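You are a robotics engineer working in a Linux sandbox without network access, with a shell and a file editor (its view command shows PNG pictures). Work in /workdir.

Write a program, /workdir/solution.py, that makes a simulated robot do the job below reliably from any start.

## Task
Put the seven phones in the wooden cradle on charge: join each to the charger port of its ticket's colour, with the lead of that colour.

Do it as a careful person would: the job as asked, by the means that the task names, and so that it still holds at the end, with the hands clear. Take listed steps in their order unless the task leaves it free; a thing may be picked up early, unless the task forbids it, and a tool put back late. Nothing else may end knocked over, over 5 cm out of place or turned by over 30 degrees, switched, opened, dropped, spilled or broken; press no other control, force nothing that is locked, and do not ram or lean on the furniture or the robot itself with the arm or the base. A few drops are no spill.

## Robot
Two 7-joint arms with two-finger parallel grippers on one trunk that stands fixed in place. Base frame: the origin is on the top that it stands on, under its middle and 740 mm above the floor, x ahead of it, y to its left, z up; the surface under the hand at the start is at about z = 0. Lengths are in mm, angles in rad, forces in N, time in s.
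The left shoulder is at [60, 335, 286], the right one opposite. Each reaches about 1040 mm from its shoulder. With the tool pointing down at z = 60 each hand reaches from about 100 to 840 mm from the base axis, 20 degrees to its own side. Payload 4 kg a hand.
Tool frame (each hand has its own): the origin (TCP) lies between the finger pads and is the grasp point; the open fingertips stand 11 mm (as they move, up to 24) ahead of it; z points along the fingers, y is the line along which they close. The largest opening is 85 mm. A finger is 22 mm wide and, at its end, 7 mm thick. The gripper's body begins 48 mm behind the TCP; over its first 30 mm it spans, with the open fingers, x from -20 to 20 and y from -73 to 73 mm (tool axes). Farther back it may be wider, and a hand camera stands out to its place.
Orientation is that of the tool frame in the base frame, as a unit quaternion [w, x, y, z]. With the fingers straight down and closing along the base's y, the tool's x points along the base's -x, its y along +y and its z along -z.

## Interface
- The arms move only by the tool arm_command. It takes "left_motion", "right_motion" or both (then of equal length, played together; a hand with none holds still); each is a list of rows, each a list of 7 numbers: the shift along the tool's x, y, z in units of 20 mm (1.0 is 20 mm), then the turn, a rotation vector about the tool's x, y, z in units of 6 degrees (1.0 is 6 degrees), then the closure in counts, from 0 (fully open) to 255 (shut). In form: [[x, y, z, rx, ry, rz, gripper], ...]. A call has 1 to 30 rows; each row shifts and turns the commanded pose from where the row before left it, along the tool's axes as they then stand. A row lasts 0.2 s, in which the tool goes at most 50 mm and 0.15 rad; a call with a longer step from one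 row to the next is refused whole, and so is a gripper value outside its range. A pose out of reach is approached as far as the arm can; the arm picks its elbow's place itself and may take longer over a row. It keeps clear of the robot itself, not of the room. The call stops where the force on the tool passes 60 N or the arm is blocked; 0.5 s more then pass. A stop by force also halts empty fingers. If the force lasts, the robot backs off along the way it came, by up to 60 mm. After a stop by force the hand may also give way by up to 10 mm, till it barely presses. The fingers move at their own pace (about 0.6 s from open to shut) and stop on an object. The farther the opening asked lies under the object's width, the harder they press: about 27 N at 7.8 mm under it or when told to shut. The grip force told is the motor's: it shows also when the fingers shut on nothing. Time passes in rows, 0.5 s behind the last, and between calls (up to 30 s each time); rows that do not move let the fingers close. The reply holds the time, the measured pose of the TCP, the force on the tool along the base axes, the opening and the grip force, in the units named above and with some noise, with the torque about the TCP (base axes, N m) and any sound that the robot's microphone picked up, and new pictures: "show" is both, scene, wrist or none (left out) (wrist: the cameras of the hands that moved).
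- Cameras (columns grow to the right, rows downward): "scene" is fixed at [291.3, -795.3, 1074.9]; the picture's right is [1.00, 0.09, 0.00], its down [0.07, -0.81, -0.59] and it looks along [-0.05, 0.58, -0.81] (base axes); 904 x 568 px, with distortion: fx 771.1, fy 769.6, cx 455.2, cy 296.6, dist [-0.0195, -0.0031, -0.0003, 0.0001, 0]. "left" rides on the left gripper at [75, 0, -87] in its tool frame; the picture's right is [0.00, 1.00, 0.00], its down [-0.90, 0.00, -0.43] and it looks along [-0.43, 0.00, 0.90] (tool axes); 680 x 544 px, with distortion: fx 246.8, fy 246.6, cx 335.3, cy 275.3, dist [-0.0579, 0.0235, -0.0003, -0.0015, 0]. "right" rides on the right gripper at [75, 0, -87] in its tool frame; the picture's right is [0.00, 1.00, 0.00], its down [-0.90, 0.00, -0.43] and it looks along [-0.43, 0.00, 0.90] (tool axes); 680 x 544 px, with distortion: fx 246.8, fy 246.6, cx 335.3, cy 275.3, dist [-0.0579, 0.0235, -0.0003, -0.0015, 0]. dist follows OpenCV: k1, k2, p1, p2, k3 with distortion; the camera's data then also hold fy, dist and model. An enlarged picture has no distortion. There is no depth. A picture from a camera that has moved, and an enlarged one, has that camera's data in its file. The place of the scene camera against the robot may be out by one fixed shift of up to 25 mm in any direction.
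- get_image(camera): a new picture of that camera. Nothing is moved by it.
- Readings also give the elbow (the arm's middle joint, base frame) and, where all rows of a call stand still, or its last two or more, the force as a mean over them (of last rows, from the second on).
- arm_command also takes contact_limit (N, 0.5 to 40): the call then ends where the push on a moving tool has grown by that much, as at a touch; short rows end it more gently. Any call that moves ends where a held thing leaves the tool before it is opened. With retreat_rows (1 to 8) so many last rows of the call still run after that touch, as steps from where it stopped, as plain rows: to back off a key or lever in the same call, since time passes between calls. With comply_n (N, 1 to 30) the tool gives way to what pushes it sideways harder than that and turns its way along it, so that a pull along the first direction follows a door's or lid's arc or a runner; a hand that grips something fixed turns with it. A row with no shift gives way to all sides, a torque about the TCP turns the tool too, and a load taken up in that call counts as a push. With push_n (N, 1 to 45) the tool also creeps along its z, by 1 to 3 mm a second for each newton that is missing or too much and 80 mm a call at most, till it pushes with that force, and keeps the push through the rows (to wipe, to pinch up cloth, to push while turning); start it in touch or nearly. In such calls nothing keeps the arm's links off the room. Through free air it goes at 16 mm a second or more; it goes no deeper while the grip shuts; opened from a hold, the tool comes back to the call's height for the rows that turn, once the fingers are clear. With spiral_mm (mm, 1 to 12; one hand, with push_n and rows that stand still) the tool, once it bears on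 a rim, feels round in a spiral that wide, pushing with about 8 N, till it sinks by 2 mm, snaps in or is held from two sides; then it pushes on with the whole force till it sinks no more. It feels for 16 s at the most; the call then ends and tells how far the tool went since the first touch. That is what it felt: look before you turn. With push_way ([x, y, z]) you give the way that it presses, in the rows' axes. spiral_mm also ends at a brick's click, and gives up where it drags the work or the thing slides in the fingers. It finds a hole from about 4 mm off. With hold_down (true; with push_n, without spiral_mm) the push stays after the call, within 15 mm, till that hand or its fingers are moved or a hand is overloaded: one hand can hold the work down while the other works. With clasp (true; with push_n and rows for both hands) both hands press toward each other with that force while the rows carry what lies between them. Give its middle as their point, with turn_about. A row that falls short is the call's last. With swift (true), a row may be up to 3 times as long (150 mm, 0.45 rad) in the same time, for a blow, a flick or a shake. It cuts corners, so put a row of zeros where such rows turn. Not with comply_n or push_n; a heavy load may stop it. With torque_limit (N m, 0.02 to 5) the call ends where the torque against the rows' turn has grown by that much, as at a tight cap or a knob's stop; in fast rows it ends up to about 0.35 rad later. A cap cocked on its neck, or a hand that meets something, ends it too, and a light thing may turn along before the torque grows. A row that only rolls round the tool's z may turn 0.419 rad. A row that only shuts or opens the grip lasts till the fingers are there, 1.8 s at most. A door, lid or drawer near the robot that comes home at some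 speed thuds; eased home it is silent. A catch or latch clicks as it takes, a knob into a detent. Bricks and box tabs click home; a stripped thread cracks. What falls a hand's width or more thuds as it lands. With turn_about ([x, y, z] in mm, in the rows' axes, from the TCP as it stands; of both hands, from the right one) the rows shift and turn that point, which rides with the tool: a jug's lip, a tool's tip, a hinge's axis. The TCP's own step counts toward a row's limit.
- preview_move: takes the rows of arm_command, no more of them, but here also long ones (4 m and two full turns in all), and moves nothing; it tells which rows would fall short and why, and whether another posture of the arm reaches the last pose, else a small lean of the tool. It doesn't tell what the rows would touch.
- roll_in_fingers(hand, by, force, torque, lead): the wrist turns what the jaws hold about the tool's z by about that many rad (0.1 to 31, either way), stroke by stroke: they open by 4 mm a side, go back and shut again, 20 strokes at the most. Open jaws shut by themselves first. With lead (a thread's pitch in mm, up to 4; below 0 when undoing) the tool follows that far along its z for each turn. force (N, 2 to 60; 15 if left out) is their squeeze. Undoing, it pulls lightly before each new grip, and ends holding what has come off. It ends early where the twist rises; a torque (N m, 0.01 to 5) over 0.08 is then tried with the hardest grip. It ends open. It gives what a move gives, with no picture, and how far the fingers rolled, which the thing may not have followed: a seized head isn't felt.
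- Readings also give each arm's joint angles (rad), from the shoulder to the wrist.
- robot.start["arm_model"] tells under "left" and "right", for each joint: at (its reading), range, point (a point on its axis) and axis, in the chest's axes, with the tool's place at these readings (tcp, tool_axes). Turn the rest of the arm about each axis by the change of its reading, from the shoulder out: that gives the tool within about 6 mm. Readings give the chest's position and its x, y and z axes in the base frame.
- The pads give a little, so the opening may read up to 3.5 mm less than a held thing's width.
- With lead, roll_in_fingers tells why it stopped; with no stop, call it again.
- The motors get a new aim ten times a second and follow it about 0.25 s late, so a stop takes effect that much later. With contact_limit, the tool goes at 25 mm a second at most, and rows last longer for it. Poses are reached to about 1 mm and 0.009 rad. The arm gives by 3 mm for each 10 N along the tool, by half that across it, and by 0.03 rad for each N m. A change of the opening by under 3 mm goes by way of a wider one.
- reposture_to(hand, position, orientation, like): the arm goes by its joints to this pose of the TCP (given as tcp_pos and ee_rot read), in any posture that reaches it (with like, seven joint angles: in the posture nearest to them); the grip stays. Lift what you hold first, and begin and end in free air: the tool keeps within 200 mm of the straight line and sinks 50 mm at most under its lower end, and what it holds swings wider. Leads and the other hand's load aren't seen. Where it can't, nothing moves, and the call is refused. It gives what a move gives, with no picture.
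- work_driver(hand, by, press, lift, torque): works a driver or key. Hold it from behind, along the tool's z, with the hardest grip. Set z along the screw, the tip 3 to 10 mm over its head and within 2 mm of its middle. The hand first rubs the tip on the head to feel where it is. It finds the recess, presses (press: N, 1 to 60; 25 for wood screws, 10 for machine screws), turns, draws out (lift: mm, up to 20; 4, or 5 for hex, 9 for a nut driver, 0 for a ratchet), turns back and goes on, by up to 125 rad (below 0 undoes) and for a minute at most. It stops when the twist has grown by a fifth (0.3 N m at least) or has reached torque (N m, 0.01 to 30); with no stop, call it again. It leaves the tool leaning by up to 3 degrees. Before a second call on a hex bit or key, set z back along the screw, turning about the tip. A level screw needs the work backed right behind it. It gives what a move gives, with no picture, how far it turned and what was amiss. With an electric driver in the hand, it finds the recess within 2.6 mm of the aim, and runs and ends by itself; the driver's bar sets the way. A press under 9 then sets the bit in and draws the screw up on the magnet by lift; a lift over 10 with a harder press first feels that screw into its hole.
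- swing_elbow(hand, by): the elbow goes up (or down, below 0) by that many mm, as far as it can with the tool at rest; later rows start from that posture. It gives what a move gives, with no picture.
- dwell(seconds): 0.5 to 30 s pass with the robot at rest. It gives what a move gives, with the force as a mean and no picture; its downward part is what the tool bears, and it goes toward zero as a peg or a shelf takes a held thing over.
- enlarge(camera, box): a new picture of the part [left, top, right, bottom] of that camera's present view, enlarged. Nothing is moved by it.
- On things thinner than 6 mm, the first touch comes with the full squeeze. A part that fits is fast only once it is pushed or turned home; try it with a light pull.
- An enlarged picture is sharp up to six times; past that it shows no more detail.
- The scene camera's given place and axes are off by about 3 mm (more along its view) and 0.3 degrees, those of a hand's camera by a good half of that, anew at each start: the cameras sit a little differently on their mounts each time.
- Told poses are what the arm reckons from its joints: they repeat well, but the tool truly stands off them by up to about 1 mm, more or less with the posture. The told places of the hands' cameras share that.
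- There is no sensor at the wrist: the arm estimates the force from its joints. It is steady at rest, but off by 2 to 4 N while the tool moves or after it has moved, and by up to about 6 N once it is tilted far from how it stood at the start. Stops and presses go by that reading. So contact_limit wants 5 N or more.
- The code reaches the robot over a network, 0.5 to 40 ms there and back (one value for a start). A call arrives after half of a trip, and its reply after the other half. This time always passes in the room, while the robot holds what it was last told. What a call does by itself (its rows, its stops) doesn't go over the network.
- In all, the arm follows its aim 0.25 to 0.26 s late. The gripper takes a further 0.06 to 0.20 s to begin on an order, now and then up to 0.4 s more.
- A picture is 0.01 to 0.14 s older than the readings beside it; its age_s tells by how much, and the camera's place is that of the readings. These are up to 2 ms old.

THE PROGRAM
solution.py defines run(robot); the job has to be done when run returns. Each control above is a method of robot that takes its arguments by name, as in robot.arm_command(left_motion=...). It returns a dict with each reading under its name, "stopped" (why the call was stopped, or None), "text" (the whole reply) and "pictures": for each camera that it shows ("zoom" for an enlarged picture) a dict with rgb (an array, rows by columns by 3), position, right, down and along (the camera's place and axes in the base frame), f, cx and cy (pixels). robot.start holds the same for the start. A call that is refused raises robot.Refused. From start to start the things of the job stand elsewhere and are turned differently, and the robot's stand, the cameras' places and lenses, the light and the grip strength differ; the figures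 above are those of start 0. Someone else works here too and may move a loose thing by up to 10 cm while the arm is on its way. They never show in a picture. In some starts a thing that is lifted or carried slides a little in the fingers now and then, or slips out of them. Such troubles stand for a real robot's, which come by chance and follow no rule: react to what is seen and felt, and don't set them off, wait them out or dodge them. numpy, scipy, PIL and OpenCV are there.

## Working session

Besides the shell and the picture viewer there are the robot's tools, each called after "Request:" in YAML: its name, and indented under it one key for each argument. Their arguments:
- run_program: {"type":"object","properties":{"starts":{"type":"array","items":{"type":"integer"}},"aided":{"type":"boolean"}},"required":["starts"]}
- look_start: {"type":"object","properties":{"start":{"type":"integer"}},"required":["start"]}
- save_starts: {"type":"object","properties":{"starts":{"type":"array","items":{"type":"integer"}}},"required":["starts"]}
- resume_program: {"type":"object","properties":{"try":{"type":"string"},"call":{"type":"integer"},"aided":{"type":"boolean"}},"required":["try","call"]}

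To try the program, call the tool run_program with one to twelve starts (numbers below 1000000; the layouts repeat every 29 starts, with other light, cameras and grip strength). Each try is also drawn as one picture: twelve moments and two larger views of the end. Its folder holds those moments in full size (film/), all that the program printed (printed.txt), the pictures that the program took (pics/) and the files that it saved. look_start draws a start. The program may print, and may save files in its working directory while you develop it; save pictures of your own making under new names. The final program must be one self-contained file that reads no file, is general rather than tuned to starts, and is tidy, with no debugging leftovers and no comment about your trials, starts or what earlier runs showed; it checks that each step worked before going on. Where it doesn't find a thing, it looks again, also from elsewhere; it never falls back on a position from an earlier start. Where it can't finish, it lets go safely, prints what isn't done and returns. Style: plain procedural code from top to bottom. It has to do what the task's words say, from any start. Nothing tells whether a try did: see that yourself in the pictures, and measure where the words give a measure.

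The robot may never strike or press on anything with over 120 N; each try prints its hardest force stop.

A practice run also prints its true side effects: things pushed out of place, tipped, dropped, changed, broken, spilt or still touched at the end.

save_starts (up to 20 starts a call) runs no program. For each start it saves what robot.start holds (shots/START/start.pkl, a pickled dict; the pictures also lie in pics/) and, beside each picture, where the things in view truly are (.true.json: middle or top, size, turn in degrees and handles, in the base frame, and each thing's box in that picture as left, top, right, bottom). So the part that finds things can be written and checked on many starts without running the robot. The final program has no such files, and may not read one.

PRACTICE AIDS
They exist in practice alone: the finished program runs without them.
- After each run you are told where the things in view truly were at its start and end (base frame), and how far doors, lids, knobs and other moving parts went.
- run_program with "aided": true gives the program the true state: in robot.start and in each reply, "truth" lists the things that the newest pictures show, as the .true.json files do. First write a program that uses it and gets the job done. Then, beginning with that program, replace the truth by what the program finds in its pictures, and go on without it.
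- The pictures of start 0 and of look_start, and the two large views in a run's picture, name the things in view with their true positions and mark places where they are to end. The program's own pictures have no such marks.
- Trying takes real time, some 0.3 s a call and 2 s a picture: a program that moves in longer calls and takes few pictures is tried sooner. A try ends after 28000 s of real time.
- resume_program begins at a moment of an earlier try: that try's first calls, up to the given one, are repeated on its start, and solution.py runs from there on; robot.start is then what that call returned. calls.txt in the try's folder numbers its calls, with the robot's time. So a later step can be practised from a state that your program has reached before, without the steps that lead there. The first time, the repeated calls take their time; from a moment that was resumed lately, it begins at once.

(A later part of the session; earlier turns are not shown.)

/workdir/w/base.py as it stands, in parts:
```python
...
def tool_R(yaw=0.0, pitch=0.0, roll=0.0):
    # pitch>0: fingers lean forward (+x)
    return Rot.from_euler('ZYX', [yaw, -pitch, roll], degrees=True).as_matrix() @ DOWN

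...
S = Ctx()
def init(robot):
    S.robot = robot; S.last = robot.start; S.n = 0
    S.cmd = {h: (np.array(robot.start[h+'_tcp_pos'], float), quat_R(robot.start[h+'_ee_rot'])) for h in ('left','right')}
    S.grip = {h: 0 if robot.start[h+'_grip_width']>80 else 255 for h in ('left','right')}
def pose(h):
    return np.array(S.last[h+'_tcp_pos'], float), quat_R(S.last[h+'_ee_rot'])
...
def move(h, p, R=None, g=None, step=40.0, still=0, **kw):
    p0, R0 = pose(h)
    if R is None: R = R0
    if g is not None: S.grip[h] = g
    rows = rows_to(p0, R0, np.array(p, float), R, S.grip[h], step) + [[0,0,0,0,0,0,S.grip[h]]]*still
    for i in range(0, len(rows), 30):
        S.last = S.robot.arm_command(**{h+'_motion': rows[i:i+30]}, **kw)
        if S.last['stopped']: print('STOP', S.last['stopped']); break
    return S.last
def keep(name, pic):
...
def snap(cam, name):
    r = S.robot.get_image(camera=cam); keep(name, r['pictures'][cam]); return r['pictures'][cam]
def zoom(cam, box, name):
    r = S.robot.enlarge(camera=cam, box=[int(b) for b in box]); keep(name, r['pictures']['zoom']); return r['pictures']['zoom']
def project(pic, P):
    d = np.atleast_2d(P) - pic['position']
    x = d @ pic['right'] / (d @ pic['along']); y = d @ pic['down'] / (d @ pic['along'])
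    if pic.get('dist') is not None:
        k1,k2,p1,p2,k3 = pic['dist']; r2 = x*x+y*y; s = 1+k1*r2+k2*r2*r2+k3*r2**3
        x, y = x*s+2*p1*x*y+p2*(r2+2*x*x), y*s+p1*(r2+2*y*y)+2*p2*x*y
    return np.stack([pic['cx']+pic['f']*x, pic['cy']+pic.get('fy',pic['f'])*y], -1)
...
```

Request:
run_program:
  starts: [0]
  aided: true

```text
start 0: the program ran to its end; ended at 8 s after 14 calls; force stops 0; side effects: none; picture: runs/003_start0/film.png
truly, at the start (base frame, mm): blue charging lead middle [214.0, 42.0, 3.0]; blue wide plug middle [305.0, 76.0, 4.0], turned -81.0 degrees; blue narrow plug middle [310.0, 37.0, 4.0], turned -81.0 degrees; yellow charging lead middle [223.0, 264.0, 2.0]; yellow wide plug middle [315.0, 231.0, 4.0], turned -122.0 degrees; yellow narrow plug middle [293.0, 198.0, 4.0], turned -122.0 degrees; red charging lead middle [276.0, 129.0, 2.0]; red wide plug middle [370.0, 156.0, 4.0], turned -86.0 degrees; red narrow plug middle [372.0, 116.0, 4.0], turned -86.0 degrees; white charging lead middle [263.0, -84.0, 2.0]; white wide plug middle [360.0, -77.0, 4.0], turned -98.0 degrees; white narrow plug middle [353.0, -116.0, 4.0], turned -98.0 degrees; green charging lead middle [248.0, -165.0, 2.0]; green wide plug middle [345.0, -153.0, 4.0], turned -95.0 degrees; green narrow plug middle [340.0, -193.0, 4.0], turned -95.0 degrees; purple charging lead middle [285.0, 39.0, 2.0]
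truly, at the end (base frame, mm): blue charging lead middle [214.0, 42.0, 3.0]; blue wide plug middle [305.0, 76.0, 4.0], turned -81.0 degrees; blue narrow plug middle [310.0, 37.0, 4.0], turned -81.0 degrees; yellow charging lead middle [223.0, 264.0, 2.0]; yellow wide plug middle [315.0, 231.0, 4.0], turned -122.0 degrees; yellow narrow plug middle [293.0, 198.0, 4.0], turned -122.0 degrees; red charging lead middle [276.0, 129.0, 2.0]; red wide plug middle [370.0, 156.0, 4.0], turned -86.0 degrees; red narrow plug middle [372.0, 116.0, 4.0], turned -86.0 degrees; white charging lead middle [263.0, -84.0, 2.0]; white wide plug middle [360.0, -77.0, 4.0], turned -98.0 degrees; white narrow plug middle [353.0, -116.0, 4.0], turned -98.0 degrees; green charging lead middle [248.0, -165.0, 2.0]; green wide plug middle [345.0, -153.0, 4.0], turned -95.0 degrees; green narrow plug middle [340.0, -193.0, 4.0], turned -95.0 degrees; purple charging lead middle [285.0, 39.0, 2.0]
clock: 3.6
left_tcp_pos: [400.4, 329.5, 280.1]
left_ee_rot: [0.0, -0.001, 1.0, -0.001]
left_force: [1.8, 0.0, -0.7]
left_moment: [-0.03, 0.19, 0.17]
left_grip_width: 85.1
left_grip_force: 0.1
left_joint angles: [-0.407, 0.14, -0.459, 1.817, 0.065, 1.203, 3.068]
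left_elbow: [109.0, 358.0, 703.1]
right_tcp_pos: [330.1, -0.3, 169.6]
right_ee_rot: [0.0, 0.0, 1.0, -0.001]
right_force: [0.7, -0.8, 0.4]
right_moment: [0.07, -0.01, 0.0]
right_grip_width: 85.1
right_grip_force: 0.1
right_joint angles: [0.431, 0.522, -0.656, 1.77, 0.377, 0.979, 1.904]
right_elbow: [249.9, -250.1, 653.0]
right joints allow a turn about the tool's z of: [6.283, -1.92]
chest position: [0.0, 0.0, 285.8]
chest axes: [[1.0, 0.0, 0.0], [0.0, 1.0, 0.0], [0.0, 0.0, 1.0]]
{'position': array([254. ,  -1.2, 257.3]), 'right': array([-6.e-04,  1.e+00,  1.e-03]), 'down': array([9.027e-01, 1.000e-04, 4.301e-01]), 'along': array([ 0.4301,  0.0011, -0.9027]), 'f': 964.3, 'cx': 131.2, 'cy': 426.3, 'age_s': 0.033} (545, 680, 3)
clock: 5.0
left_tcp_pos: [400.4, 329.5, 280.1]
left_ee_rot: [-0.001, -0.001, 1.0, -0.001]
left_force: [0.9, -0.7, -0.6]
left_moment: [0.07, 0.08, 0.14]
left_grip_width: 85.1
left_grip_force: 0.1
left_joint angles: [-0.407, 0.14, -0.459, 1.815, 0.065, 1.203, 3.07]
left_elbow: [109.0, 358.0, 703.1]
right_tcp_pos: [350.1, 0.4, 70.4]
right_ee_rot: [0.173, -0.001, 0.985, 0.002]
right_force: [2.9, -1.3, -0.2]
right_moment: [0.2, 0.2, 0.05]
right_grip_width: 85.1
right_grip_force: 0.1
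right_joint angles: [1.045, 0.576, -0.016, 2.073, 0.805, 0.433, 1.358]
right_elbow: [179.9, -134.0, 639.0]
right joints allow a turn about the tool's z of: [5.585, -2.094]
chest position: [0.0, 0.0, 285.8]
chest axes: [[1.0, 0.0, 0.0], [0.0, 1.0, 0.0], [0.0, 0.0, 1.0]]
clock: 7.9
left_tcp_pos: [400.4, 329.5, 280.1]
left_ee_rot: [-0.001, -0.001, 1.0, -0.001]
left_force: [0.8, -0.4, -0.1]
left_moment: [0.05, 0.08, 0.13]
left_grip_width: 85.1
left_grip_force: 0.1
left_joint angles: [-0.407, 0.14, -0.459, 1.815, 0.065, 1.203, 3.068]
left_elbow: [109.0, 358.0, 703.1]
right_tcp_pos: [340.5, 0.1, 59.8]
right_ee_rot: [0.422, 0.004, 0.907, 0.0]
right_force: [6.1, -0.8, 2.8]
right_moment: [0.14, 0.63, 0.31]
right_grip_width: 85.1
right_grip_force: 0.0
right_joint angles: [1.306, 0.836, -0.18, 2.232, 1.646, 0.995, 0.115]
right_elbow: [147.0, -31.0, 569.1]
right joints allow a turn about the tool's z of: [3.142, -2.967]
chest position: [0.0, 0.0, 285.8]
chest axes: [[1.0, 0.0, 0.0], [0.0, 1.0, 0.0], [0.0, 0.0, 1.0]]
```

```bash
cd /workdir; ls -R runs/003_start0; cat runs/003_start0/calls.txt
```

```text
runs/003_start0:
a0.pkl
a1.pkl
a2.pkl
b0.pkl
b1.pkl
b2.pkl
c0.pkl
c1.pkl
c2.pkl
calls.txt
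film
film.png
pics
printed.txt
s.pkl
solution.py

runs/003_start0/film:
00_0s.png
01_0s.png
02_5s.png
03_5s.png
04_5s.png
05_5s.png
06_8s.png
07_8s.png
08_8s.png
09_8s.png
10_8s.png
11_8s.png

runs/003_start0/pics:
000_left.json
000_left.png
000_right.json
000_right.png
000_scene.json
000_scene.png
003_right.json
003_right.png
004_zoom.json
004_zoom.png
005_zoom.json
005_zoom.png
008_right.json
008_right.png
009_zoom.json
009_zoom.png
010_zoom.json
010_zoom.png
012_right.json
012_right.png
013_zoom.json
013_zoom.png
014_zoom.json
014_zoom.png
015_scene.json
015_scene.png
1 1.7 s arm_command
2 3.6 s arm_command
3 3.6 s get_image
4 3.6 s enlarge
5 3.7 s enlarge
6 5.0 s arm_command
7 5.0 s get_image
8 5.1 s enlarge
9 5.1 s enlarge
10 7.9 s arm_command
11 8.0 s get_image
12 8.0 s enlarge
13 8.0 s enlarge
14 8.0 s get_image
```

View /workdir/runs/003_start0/film.png

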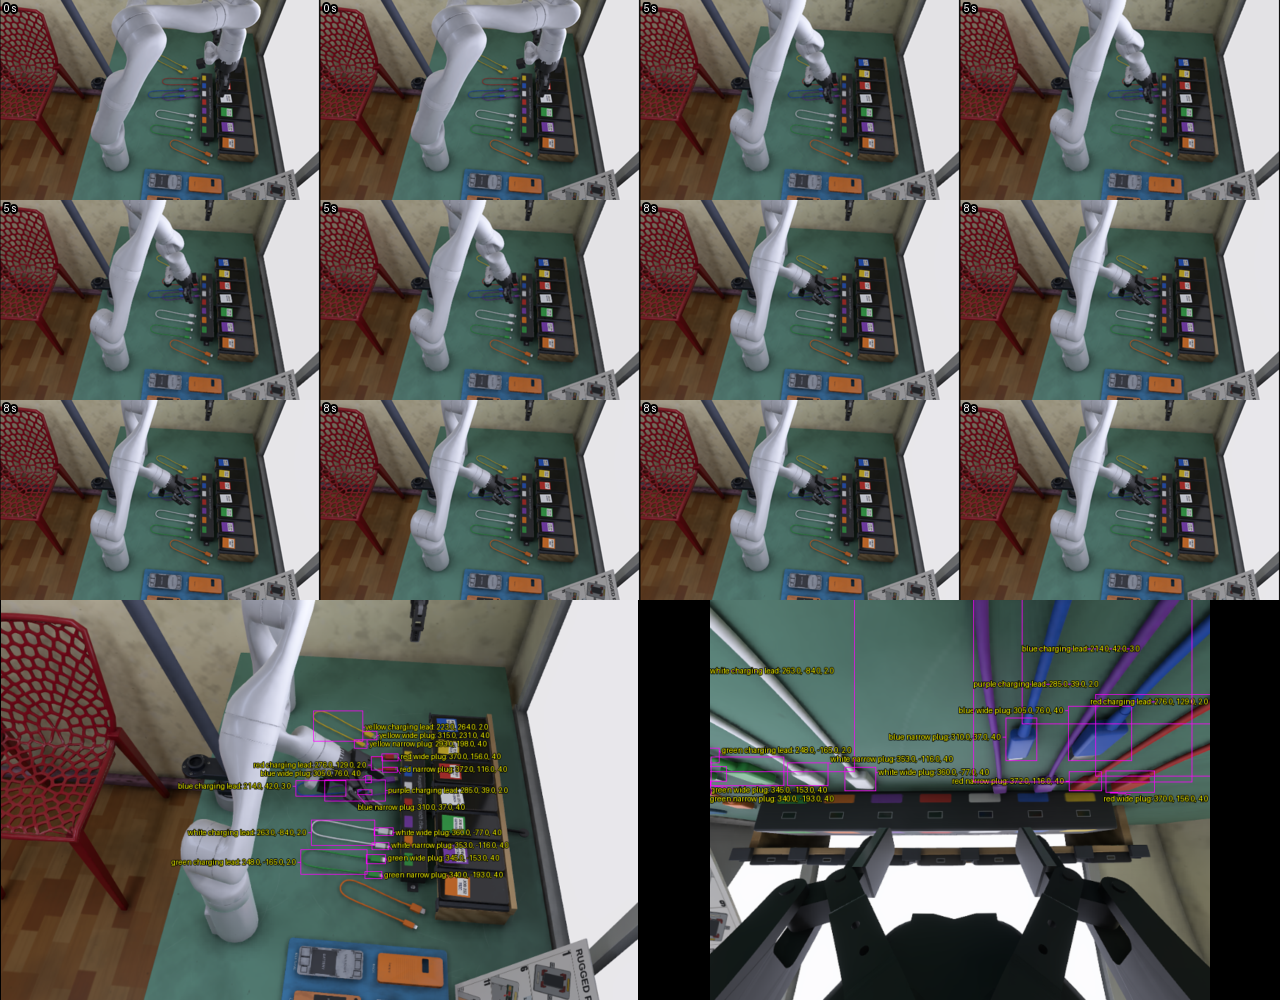

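```bash
cd /workdir; cat > w/mont.py <<'EOF'
import sys, cv2, numpy as np
def mont(files, out, cols=3, rot=True, w=680, gamma=1.0):
    ims=[]
    for f in files:
        im=cv2.imread(f) if isinstance(f,str) else f
        if rot: im=im[::-1,::-1].copy()
        h=int(w*0.8)
        s=min(w/im.shape[1],h/im.shape[0]); im=cv2.resize(im,(int(im.shape[1]*s),int(im.shape[0]*s)),interpolation=cv2.INTER_AREA if s<1 else cv2.INTER_CUBIC)
        if gamma!=1: im=(255*(im/255.)**gamma).astype(np.uint8)
        c=np.zeros((h,w,3),np.uint8); c[:im.shape[0],:im.shape[1]]=im
        if isinstance(f,str): cv2.putText(c,f.split('/')[-1],(5,20),0,0.6,(0,255,255),2)
        ims.append(c)
    while len(ims)%cols: ims.append(ims[0]*0)
    cv2.imwrite(out,np.vstack([np.hstack(ims[i:i+cols]) for i in range(0,len(ims),cols)]))
if __name__=='__main__':
    import os
    mont(sys.argv[3:],sys.argv[1],int(sys.argv[2]),gamma=float(os.environ.get('G',1)),w=int(os.environ.get('W',680)),rot=int(os.environ.get('ROT',1)))
EOF
d=runs/003_start0/pics; G=0.7 python3 w/mont.py w/m.png 3 $d/003_right.png $d/004_zoom.png $d/005_zoom.png $d/008_right.png $d/009_zoom.png $d/010_zoom.png $d/012_right.png $d/013_zoom.png $d/014_zoom.png
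```

```text
(no output)
```

View /workdir/w/m.png

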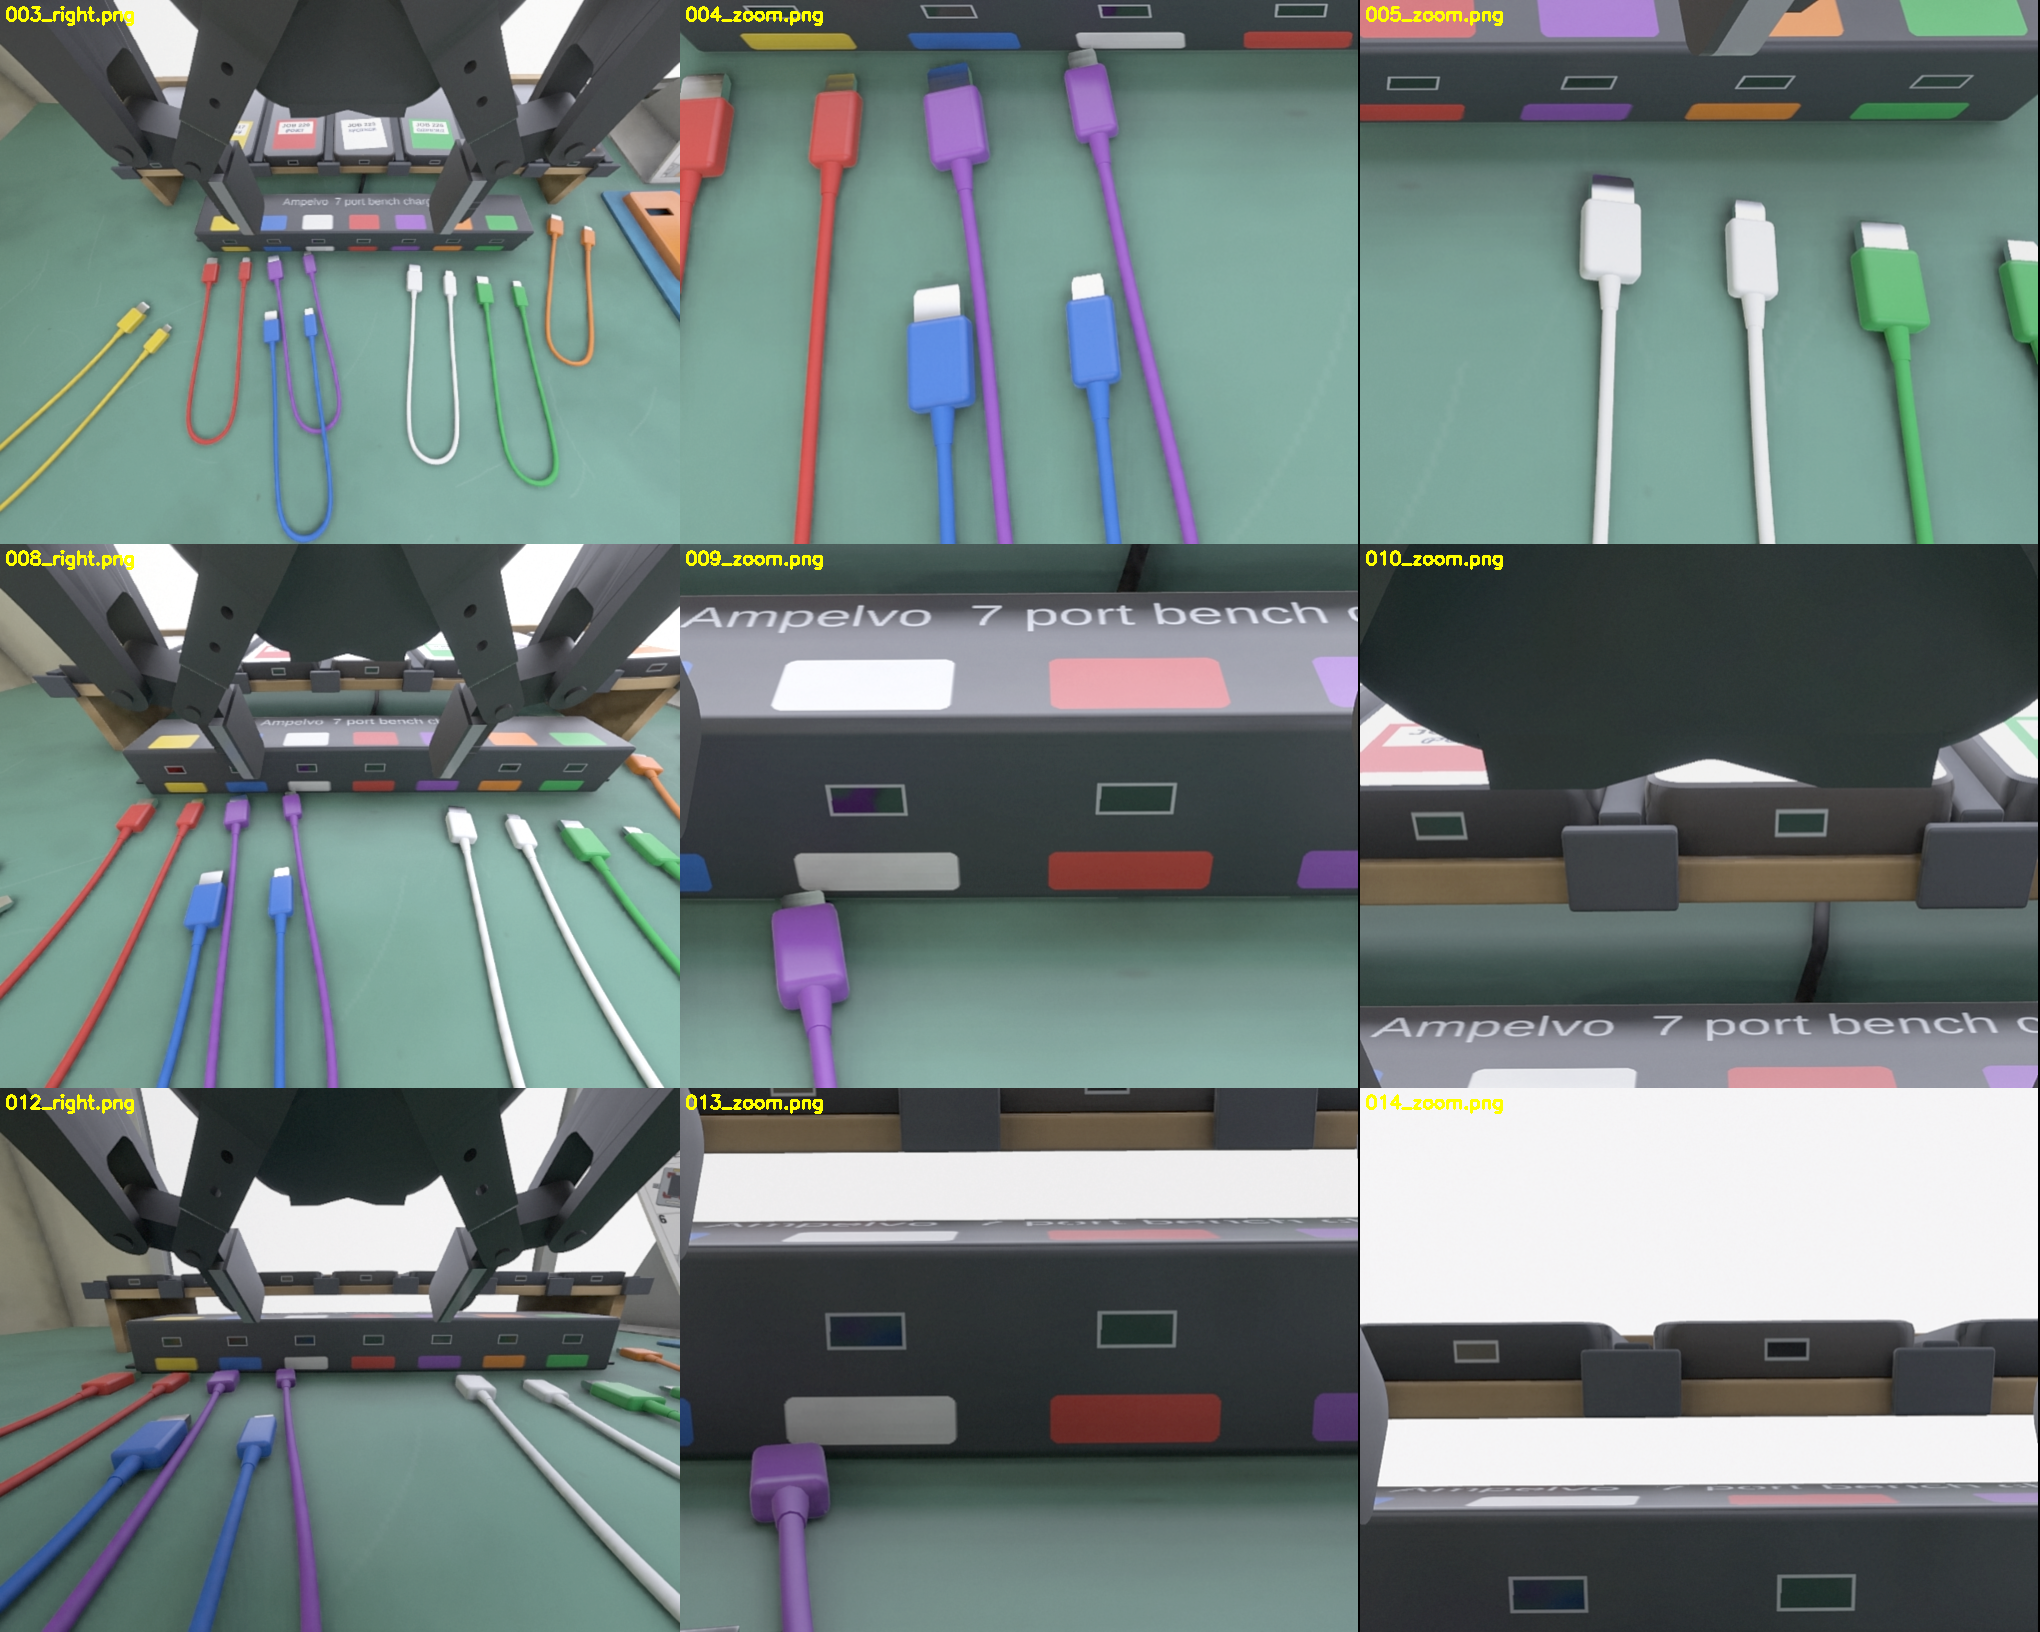

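```bash
cd /workdir; cat > w/geo.py <<'EOF'
import sys; sys.path.insert(0,'w')
from base import *
def load(run,name): return pickle.load(open(f'{run}/{name}.pkl','rb'))['pic']
def rays(pic,uv):
    uv=np.atleast_2d(np.array(uv,float))
    x=(uv[:,0]-pic['cx'])/pic['f']; y=(uv[:,1]-pic['cy'])/pic.get('fy',pic['f'])
    if pic.get('dist') is not None:
        p=cv2.undistortPointsIter(np.stack([x,y],-1)[:,None],np.eye(3),np.array(pic['dist']),None,None,(3,30,1e-9))[:,0]; x,y=p.T
    d=x[:,None]*pic['right']+y[:,None]*pic['down']+pic['along']
    return d/np.linalg.norm(d,axis=1,keepdims=True)
def tri(obs):
    A=np.zeros((3,3));b=np.zeros(3)
    for pic,uv in obs:
        d=rays(pic,uv)[0]; M=np.eye(3)-np.outer(d,d); A+=M; b+=M@pic['position']
    P=np.linalg.solve(A,b)
    return P,[np.round(project(p,P)[0]-uv,1) for p,uv in obs]
def onz(pic,uv,z):
    d=rays(pic,uv); return pic['position']+d*((z-pic['position'][2])/d[:,2])[:,None]
def onx(pic,uv,x):
    d=rays(pic,uv); return pic['position']+d*((x-pic['position'][0])/d[:,0])[:,None]
EOF
cat > w/t1.py <<'EOF'
from geo import *
np.set_printoptions(precision=2,suppress=True)
run='runs/003_start0'
P={n:load(run,n) for n in 'a0 a1 a2 b0 b1 b2 c0 c1 c2'.split()}
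for n,p in P.items(): print(n,p['rgb'].shape,p['position'],p['f'])
def m(n,x,y):
    h,w=P[n]['rgb'].shape[:2]; s=min(680/w,544/h)
    return (P[n],np.array([w-1-(x%680)/s,h-1-(y%544)/s]))
print('red port',tri([m('b1',1136,798),m('c1',1137,1329),m('a1',1301,10),m('a2',1413,83)]))
print('white port',tri([m('b1',866,800),m('c1',865,1331),m('a1',1125,11)]))
for nm,a,b in [('TL',(1098,783),(1098,1311)),('BR',(1174,814),(1176,1347)),('edge',(1136,716),(1136,1243)),('bottom',(1136,897),(1136,1457)),('lblTL',(1049,850),(1050,1395)),('lblBR',(1211,888),(1220,1442)),('toplbl FL',(1049,709),(1047,1241)),('toplbl BR',(1220,658),(1205,1230))]:
    print(nm,tri([m('b1',*a),m('c1',*b)]))
print('phone white',tri([m('b2',1801,822),m('c2',1787,1349),m('a0',361,162)]))
print('phone red',tri([m('b2',1439,825),m('c2',1476,1351),m('a0',292,162)]))
for nm,a,b in [('TL',(1775,808),(1764,1338)),('BR',(1827,836),(1809,1360)),('top',(1801,780),(1787,1322)),('bottom',(1801,856),(1787,1378)),('woodbottom',(1801,900),(1787,1415)),('tabTL',(1563,826),(1582,1350)),('tabBR',(1678,909),(1681,1416))]:
    print(nm,tri([m('b2',*a),m('c2',*b)]))
for nm,pts in dict(wide=[(914,287),(959,285),(914,320),(961,316),(908,322),(970,317),(911,412),(974,406),(943,410),(945,448)],narrow=[(1072,277),(1102,275),(1072,303),(1105,300),(1066,306),(1112,300),(1073,388),(1119,382),(1098,385),(1102,422)]).items():
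    print(nm)
    for q in pts: print(q,onz(*m('a1',*q),6.5))
EOF
cd /workdir; PYTHONPATH=w python3 w/t1.py
```

```text
Traceback (most recent call last):
  File "/workdir/w/t1.py", line 1, in <module>
    from geo import *
  File "/workdir/w/geo.py", line 2, in <module>
    from base import *
  File "/workdir/w/base.py", line 1, in <module>
    import numpy as np, cv2, pickle, json, time
ModuleNotFoundError: No module named 'cv2'
```

```bash
cd /workdir; echo $PYTHONPATH; python3 w/t1.py
```

```text
a0 (544, 680, 3) [254.   -1.1 257.3] 246.8
a1 (545, 680, 3) [254.   -1.2 257.3] 964.3
a2 (545, 680, 3) [254.   -1.2 257.3] 962.5
b0 (544, 680, 3) [248.9  -1.  127.4] 246.8
b1 (545, 680, 3) [249.   -1.2 127.3] 971.0
b2 (545, 680, 3) [249.   -1.2 127.3] 939.1
c0 (544, 680, 3) [224.2   0.2  58.7] 246.8
c1 (545, 680, 3) [224.2   0.2  58.6] 975.3
c2 (545, 680, 3) [224.1   0.2  58.6] 963.5
red port (array([398.02, -21.79,  25.42]), [array([ 0.2, -0.8]), array([-1.1,  0.5]), array([-0., -0.]), array([0.3, 0.4])])
white port (array([397.84,  27.72,  25.33]), [array([ 0.4, -0.5]), array([0. , 0.3]), array([-0.3,  0.2])])
TL (array([398.41, -14.62,  28.61]), [array([0.6, 0.1]), array([-0.7,  0. ])])
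BR (array([398.23, -29.02,  21.91]), [array([0.9, 0.1]), array([-1.,  0.])])
edge (array([401.13, -21.15,  40.52]), [array([-1.5,  0. ]), array([1.4, 0. ])])
bottom (array([400.26, -23.18,   0.17]), [array([4.2, 0.2]), array([-4.6,  0.1])])
lblTL (array([399.53,  -6.02,  12.65]), [array([0.7, 0.1]), array([-0.8,  0. ])])
lblBR (array([399.15, -38.31,   3.4 ]), [array([1.8, 0.2]), array([-2.,  0.])])
toplbl FL (array([403.26,  -5.57,  40.75]), [array([1. , 0.1]), array([-1.,  0.])])
toplbl BR (array([421.71, -38.1 ,  40.96]), [array([1.9, 0.1]), array([-1.8,  0.1])])
phone white (array([466.41, -20.68,  72.03]), [array([ 3.2, -1.6]), array([3.9, 0.8]), array([-1.5,  0. ])])
phone red (array([467.26,  53.75,  71.81]), [array([ 0.1, -0.5]), array([2. , 0.4]), array([-0.5,  0.1])])
TL (array([468.03, -16.05,  74.49]), [array([-0.6, -0. ]), array([0.4, 0. ])])
BR (array([467.7 , -27.09,  69.35]), [array([-0.2, -0. ]), array([0.1, 0. ])])
top (array([472.46, -21.69,  78.48]), [array([-1.8, -0.1]), array([1.4, 0. ])])
bottom (array([468.94, -21.99,  65.21]), [array([ 0., -0.]), array([-0.1,  0. ])])
woodbottom (array([468.83, -22.37,  56.44]), [array([ 1.1, -0. ]), array([-1.1,  0. ])])
tabTL (array([466.34,  27.73,  71.82]), [array([-0.6, -0. ]), array([0.4, 0.1])])
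tabBR (array([463.75,   4.15,  56.36]), [array([-0.9, -0. ]), array([0.7, 0. ])])
wide
(914, 287) [[323.47  82.4    6.5 ]]
(959, 285) [[324.02  70.48   6.5 ]]
(914, 320) [[314.62  81.16   6.5 ]]
(961, 316) [[315.68  68.95   6.5 ]]
(908, 322) [[314.09  82.66   6.5 ]]
(970, 317) [[315.42  66.55   6.5 ]]
(911, 412) [[291.28  78.64   6.5 ]]
(974, 406) [[292.75  62.93   6.5 ]]
(943, 410) [[291.77  70.64   6.5 ]]
(945, 448) [[282.65  68.98   6.5 ]]
narrow
(1072, 277) [[326.22  40.5    6.5 ]]
(1102, 275) [[326.77  32.5    6.5 ]]
(1072, 303) [[319.16  40.01   6.5 ]]
(1105, 300) [[319.97  31.32   6.5 ]]
(1066, 306) [[318.35  41.53   6.5 ]]
(1112, 300) [[319.97  29.47   6.5 ]]
(1073, 388) [[297.21  38.22   6.5 ]]
(1119, 382) [[298.71  26.58   6.5 ]]
(1098, 385) [[297.95  31.9    6.5 ]]
(1102, 422) [[288.88  30.37   6.5 ]]
```

```bash
cd /workdir; cat w/base.py > solution.py; cat >> solution.py <<'EOF'

def rep(tag, h='right'):
    r = S.last
    print(tag, 't', r['clock'], r[h+'_tcp_pos'], 'F', r[h+'_force'], 'M', r[h+'_moment'], 'w', r[h+'_grip_width'], r[h+'_grip_force'], r['stopped'], [l for l in r['text'].split('\n') if not l.startswith(('left','right','chest','clock'))])
def grip(h, g, n=3):
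    S.grip[h] = g
    S.last = S.robot.arm_command(**{h+'_motion': [[0,0,0,0,0,0,g]]*n})
def run(robot):
    init(robot)
    t0 = time.time()
    r = move('left', [400, 330, 280], tool_R())
    r = move('right', [300, -30, 80], tool_R())
    for g in (60, 120, 150, 170, 190, 210, 225, 255):
        grip('right', g); rep(g)
        if g in (150, 255): zoom('right', [335-68, 270, 335+68, 380], f'f{g}')
    grip('right', 190)
    move('right', [300, -30, 30], tool_R()); rep('above')
    move('right', [300, -30, 15], tool_R(), step=1.0, contact_limit=6); rep('touch')
    grip('right', 190); rep('rest')
    move('right', [300, -30, 60], tool_R(), g=160); rep('up')
    a = np.radians(-8); d = np.array([np.cos(a), np.sin(a), 0])
    c = np.array([360, -77, 0]) - 4*d
    move('right', c+[0,0,50], tool_R(-8)); rep('over')
    snap('right', 'g0'); zoom('right', [335-68, 250, 335+68, 360], 'g1')
    move('right', c+[0,0,25.5], tool_R(-8), step=10); rep('down')
    zoom('right', [335-68, 250, 335+68, 360], 'g2')
    grip('right', 255, 4); rep('shut')
    zoom('right', [335-57, 260, 335+57, 351], 'g3')
    move('right', c+[0,0,70], tool_R(-8), step=15); rep('lift')
    zoom('right', [335-57, 260, 335+57, 351], 'g4')
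    move('right', [365, 30, 70], tool_R(0), step=15); rep('carry')
    move('right', [365, 30, 46.5], tool_R(0), step=15); rep('carry')
    snap('right', 'g5'); zoom('right', [335-57, 280, 335+57, 371], 'g6')
    snap('scene', 's')
    print(time.time()-t0)
EOF
```

```text
(no output)
```

Request:
run_program:
  starts: [0]

```text
start 0: the program ran to its end; ended at 30 s after 31 calls; force stops 0; side effects: charge lead white a is still touched; picture: runs/004_start0/film.png
truly, at the start (base frame, mm): blue charging lead middle [214.0, 42.0, 3.0]; blue wide plug middle [305.0, 76.0, 4.0], turned -81.0 degrees; blue narrow plug middle [310.0, 37.0, 4.0], turned -81.0 degrees; yellow charging lead middle [223.0, 264.0, 2.0]; yellow wide plug middle [315.0, 231.0, 4.0], turned -122.0 degrees; yellow narrow plug middle [293.0, 198.0, 4.0], turned -122.0 degrees; red charging lead middle [276.0, 129.0, 2.0]; red wide plug middle [370.0, 156.0, 4.0], turned -86.0 degrees; red narrow plug middle [372.0, 116.0, 4.0], turned -86.0 degrees; white charging lead middle [263.0, -84.0, 2.0]; white wide plug middle [360.0, -77.0, 4.0], turned -98.0 degrees; white narrow plug middle [353.0, -116.0, 4.0], turned -98.0 degrees; green charging lead middle [248.0, -165.0, 2.0]; green wide plug middle [345.0, -153.0, 4.0], turned -95.0 degrees; green narrow plug middle [340.0, -193.0, 4.0], turned -95.0 degrees; purple charging lead middle [285.0, 39.0, 2.0]
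truly, at the end (base frame, mm): blue charging lead middle [214.0, 42.0, 3.0]; blue wide plug middle [305.0, 76.0, 4.0], turned -81.0 degrees; blue narrow plug middle [310.0, 37.0, 4.0], turned -81.0 degrees; yellow charging lead middle [223.0, 264.0, 2.0]; yellow wide plug middle [315.0, 231.0, 4.0], turned -122.0 degrees; yellow narrow plug middle [293.0, 198.0, 4.0], turned -122.0 degrees; red charging lead middle [276.0, 129.0, 2.0]; red wide plug middle [370.0, 156.0, 4.0], turned -86.0 degrees; red narrow plug middle [372.0, 116.0, 4.0], turned -86.0 degrees; white charging lead middle [276.0, -22.0, 9.0]; white wide plug middle [369.0, 31.0, 26.0], turned -90.0 degrees; white narrow plug middle [357.0, -112.0, 4.0], turned -126.0 degrees; green charging lead middle [248.0, -165.0, 2.0]; green wide plug middle [345.0, -153.0, 4.0], turned -95.0 degrees; green narrow plug middle [340.0, -193.0, 4.0], turned -95.0 degrees; purple charging lead middle [285.0, 39.0, 2.0]
60 t 5.3 [300.6, -29.9, 79.4] F [0.7, -0.4, -0.1] M [0.05, -0.02, 0.06] w 65.2 0.0 None []
120 t 6.6 [300.3, -30.1, 79.7] F [1.4, 0.2, -0.1] M [0.01, 0.11, 0.06] w 45.1 0.0 None []
150 t 7.9 [300.3, -30.1, 79.7] F [1.5, 0.1, 0.0] M [0.03, 0.13, 0.08] w 35.3 0.0 None []
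170 t 9.2 [300.3, -30.1, 79.6] F [1.4, 0.1, 0.1] M [0.02, 0.12, 0.08] w 28.0 0.1 None []
190 t 10.6 [300.3, -30.1, 79.6] F [1.3, 0.2, 0.1] M [0.01, 0.1, 0.09] w 22.1 0.0 None []
210 t 11.9 [300.3, -30.1, 79.5] F [1.3, 0.3, 0.1] M [-0.02, 0.1, 0.1] w 15.1 0.0 None []
225 t 13.2 [300.3, -30.0, 79.5] F [1.2, 0.0, -0.1] M [0.03, 0.09, 0.07] w 10.1 0.0 None []
255 t 14.5 [300.3, -30.0, 79.5] F [1.3, -0.1, 0.2] M [0.04, 0.09, 0.07] w 0.0 20.5 None []
above t 16.9 [299.6, -30.2, 30.2] F [0.8, -0.4, -0.2] M [0.04, -0.05, 0.07] w 22.1 0.1 None []
STOP stopped in row 9 (right hand): the force on the tool changed by as much as was asked; the commanded pose now lies on the row's line, as far along as the tool got
touch t 19.3 [300.2, -30.1, 23.9] F [0.4, -0.8, 0.5] M [0.08, -0.05, 0.1] w 22.1 0.0 stopped in row 9 (right hand): the force on the tool changed by as much as was asked; the commanded pose now lies on the row's line, as far along as the tool got ["stopped in row 9 (right hand): the force on the tool changed by as much as was asked; the commanded pose now lies on the row's line, as far along as the tool got"]
rest t 20.4 [300.3, -30.0, 23.9] F [0.5, -0.9, 0.2] M [0.06, -0.04, 0.09] w 22.1 0.0 None []
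up t 21.6 [299.5, -29.9, 59.9] F [1.3, 0.3, -1.5] M [-0.09, 0.14, -0.1] w 31.9 0.2 None []
over t 22.6 [356.7, -76.7, 49.8] F [0.3, 0.2, -1.5] M [-0.08, -0.07, -0.05] w 31.9 0.1 None []
down t 23.7 [355.7, -75.8, 26.2] F [1.6, -1.9, 0.9] M [0.16, 0.07, 0.09] w 31.9 0.1 None []
shut t 25.5 [355.7, -75.8, 26.1] F [1.6, -1.5, -0.3] M [0.13, 0.05, 0.04] w 16.0 26.4 None []
lift t 26.6 [355.9, -76.9, 69.6] F [0.9, 0.4, -0.2] M [-0.1, 0.02, 0.0] w 16.0 26.3 None []
carry t 28.7 [365.2, 29.8, 69.6] F [0.7, -1.5, -0.7] M [0.23, -0.12, -0.02] w 16.0 26.8 None []
carry t 29.7 [365.2, 30.5, 47.1] F [0.3, -1.1, 0.4] M [0.21, -0.01, 0.05] w 16.0 26.7 None []
30.483434915542603
```

```bash
cd /workdir; ls runs; cat $(ls -d runs/* | tail -1)/calls.txt
```

```text
003_start0
004_start0
1 1.7 s arm_command
2 4.0 s arm_command
3 5.3 s arm_command
4 6.6 s arm_command
5 7.9 s arm_command
6 7.9 s enlarge
7 9.2 s arm_command
8 10.6 s arm_command
9 11.9 s arm_command
10 13.2 s arm_command
11 14.5 s arm_command
12 14.5 s enlarge
13 16.0 s arm_command
14 16.9 s arm_command
15 19.3 s arm_command
16 20.4 s arm_command
17 21.6 s arm_command
18 22.6 s arm_command
19 22.6 s get_image
20 22.6 s enlarge
21 23.7 s arm_command
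22 23.7 s enlarge
23 25.5 s arm_command
24 25.5 s enlarge
25 26.6 s arm_command
26 26.6 s enlarge
27 28.7 s arm_command
28 29.7 s arm_command
29 29.7 s get_image
30 29.7 s enlarge
31 29.7 s get_image
```

```bash
cd /workdir; d=runs/004_start0/pics; ls $d/*.png; G=0.7 python3 w/mont.py w/m.png 3 $(ls $d/*.png | grep -v 000_ | grep -v scene)
```

```text
runs/004_start0/pics/000_left.png
runs/004_start0/pics/000_right.png
runs/004_start0/pics/000_scene.png
runs/004_start0/pics/007_zoom.png
runs/004_start0/pics/014_zoom.png
runs/004_start0/pics/023_right.png
runs/004_start0/pics/024_zoom.png
runs/004_start0/pics/026_zoom.png
runs/004_start0/pics/028_zoom.png
runs/004_start0/pics/030_zoom.png
runs/004_start0/pics/034_right.png
runs/004_start0/pics/035_zoom.png
runs/004_start0/pics/036_scene.png
```

View /workdir/w/m.png

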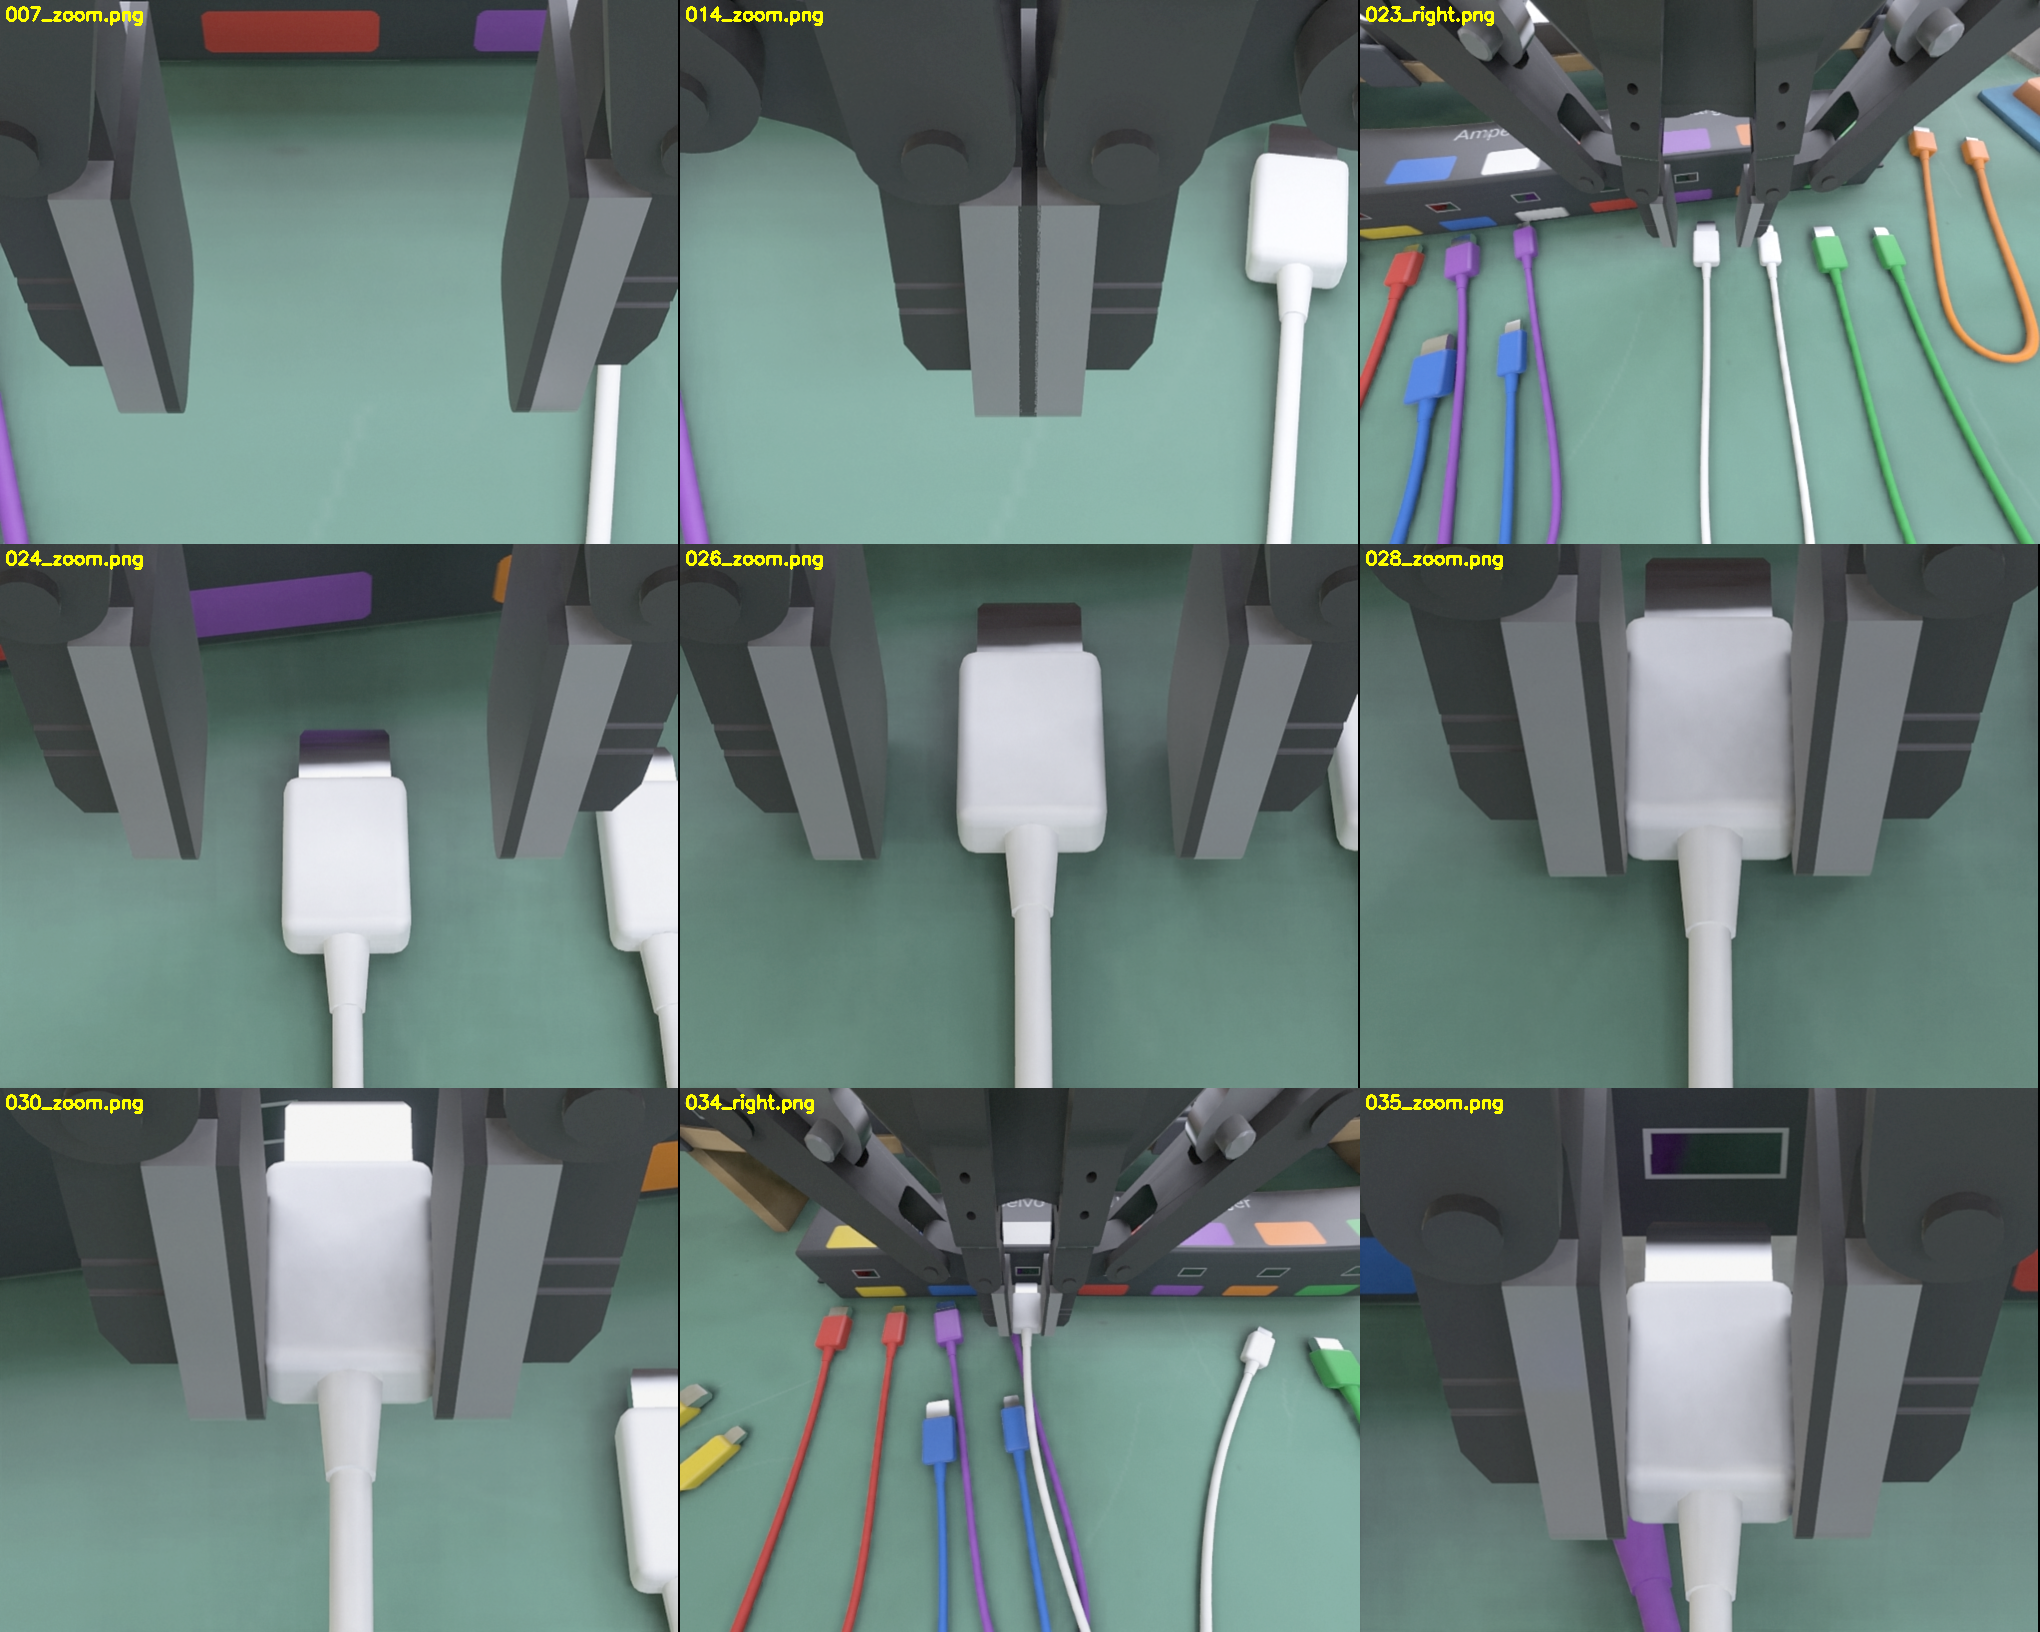

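```bash
cd /workdir; python3 - <<'EOF'
s=open('w/base.py').read()
s=s.replace("""    p0, R0 = pose(h)
    if R is None: R = R0""","""    p0, R0 = S.cmd[h]
    if R is None: R = R0""")
s=s.replace("""        if S.last['stopped']: print('STOP', S.last['stopped']); break
    return S.last""","""        if S.last['stopped']: break
    S.cmd[h] = pose(h) if S.last['stopped'] else (np.array(p, float), R)
    return S.last""")
s+='''
def rep(tag, h='right'):
    r = S.last
    print(tag, 't', r['clock'], r[h+'_tcp_pos'], 'F', r[h+'_force'], 'M', r[h+'_moment'], 'w', r[h+'_grip_width'], r[h+'_grip_force'], [l for l in r['text'].split('\\n') if not l.startswith(('left_','right_','chest','clock','right joints','left joints'))])
def grip(h, g, n=3):
    S.grip[h] = g
    S.last = S.robot.arm_command(**{h+'_motion': [[0,0,0,0,0,0,g]]*n})
'''
open('w/base.py','w').write(s)
EOF
cat w/base.py > solution.py; cat >> solution.py <<'EOF'
def run(robot):
    init(robot)
    for i, x in enumerate([374, 376, 377, 378, 379, 380, 381, 382, 383, 384, 385, 386, 387, 388, 389]):
        move('right', [x, 29.8, 47.0], step=5, still=2); rep(x)
        if x in (376, 380, 384, 389): zoom('right', [335-57, 280, 335+57, 371], f'i{x}')
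        if S.last['right_force'][0] < -25: break
    zoom('right', [335-57, 280, 335+57, 371], f'end')
    grip('right', 180); rep('open')
    move('right', [385, 29.8, 100], step=15); rep('up')
    snap('right', 'h0')
EOF
```

```text
(no output)
```

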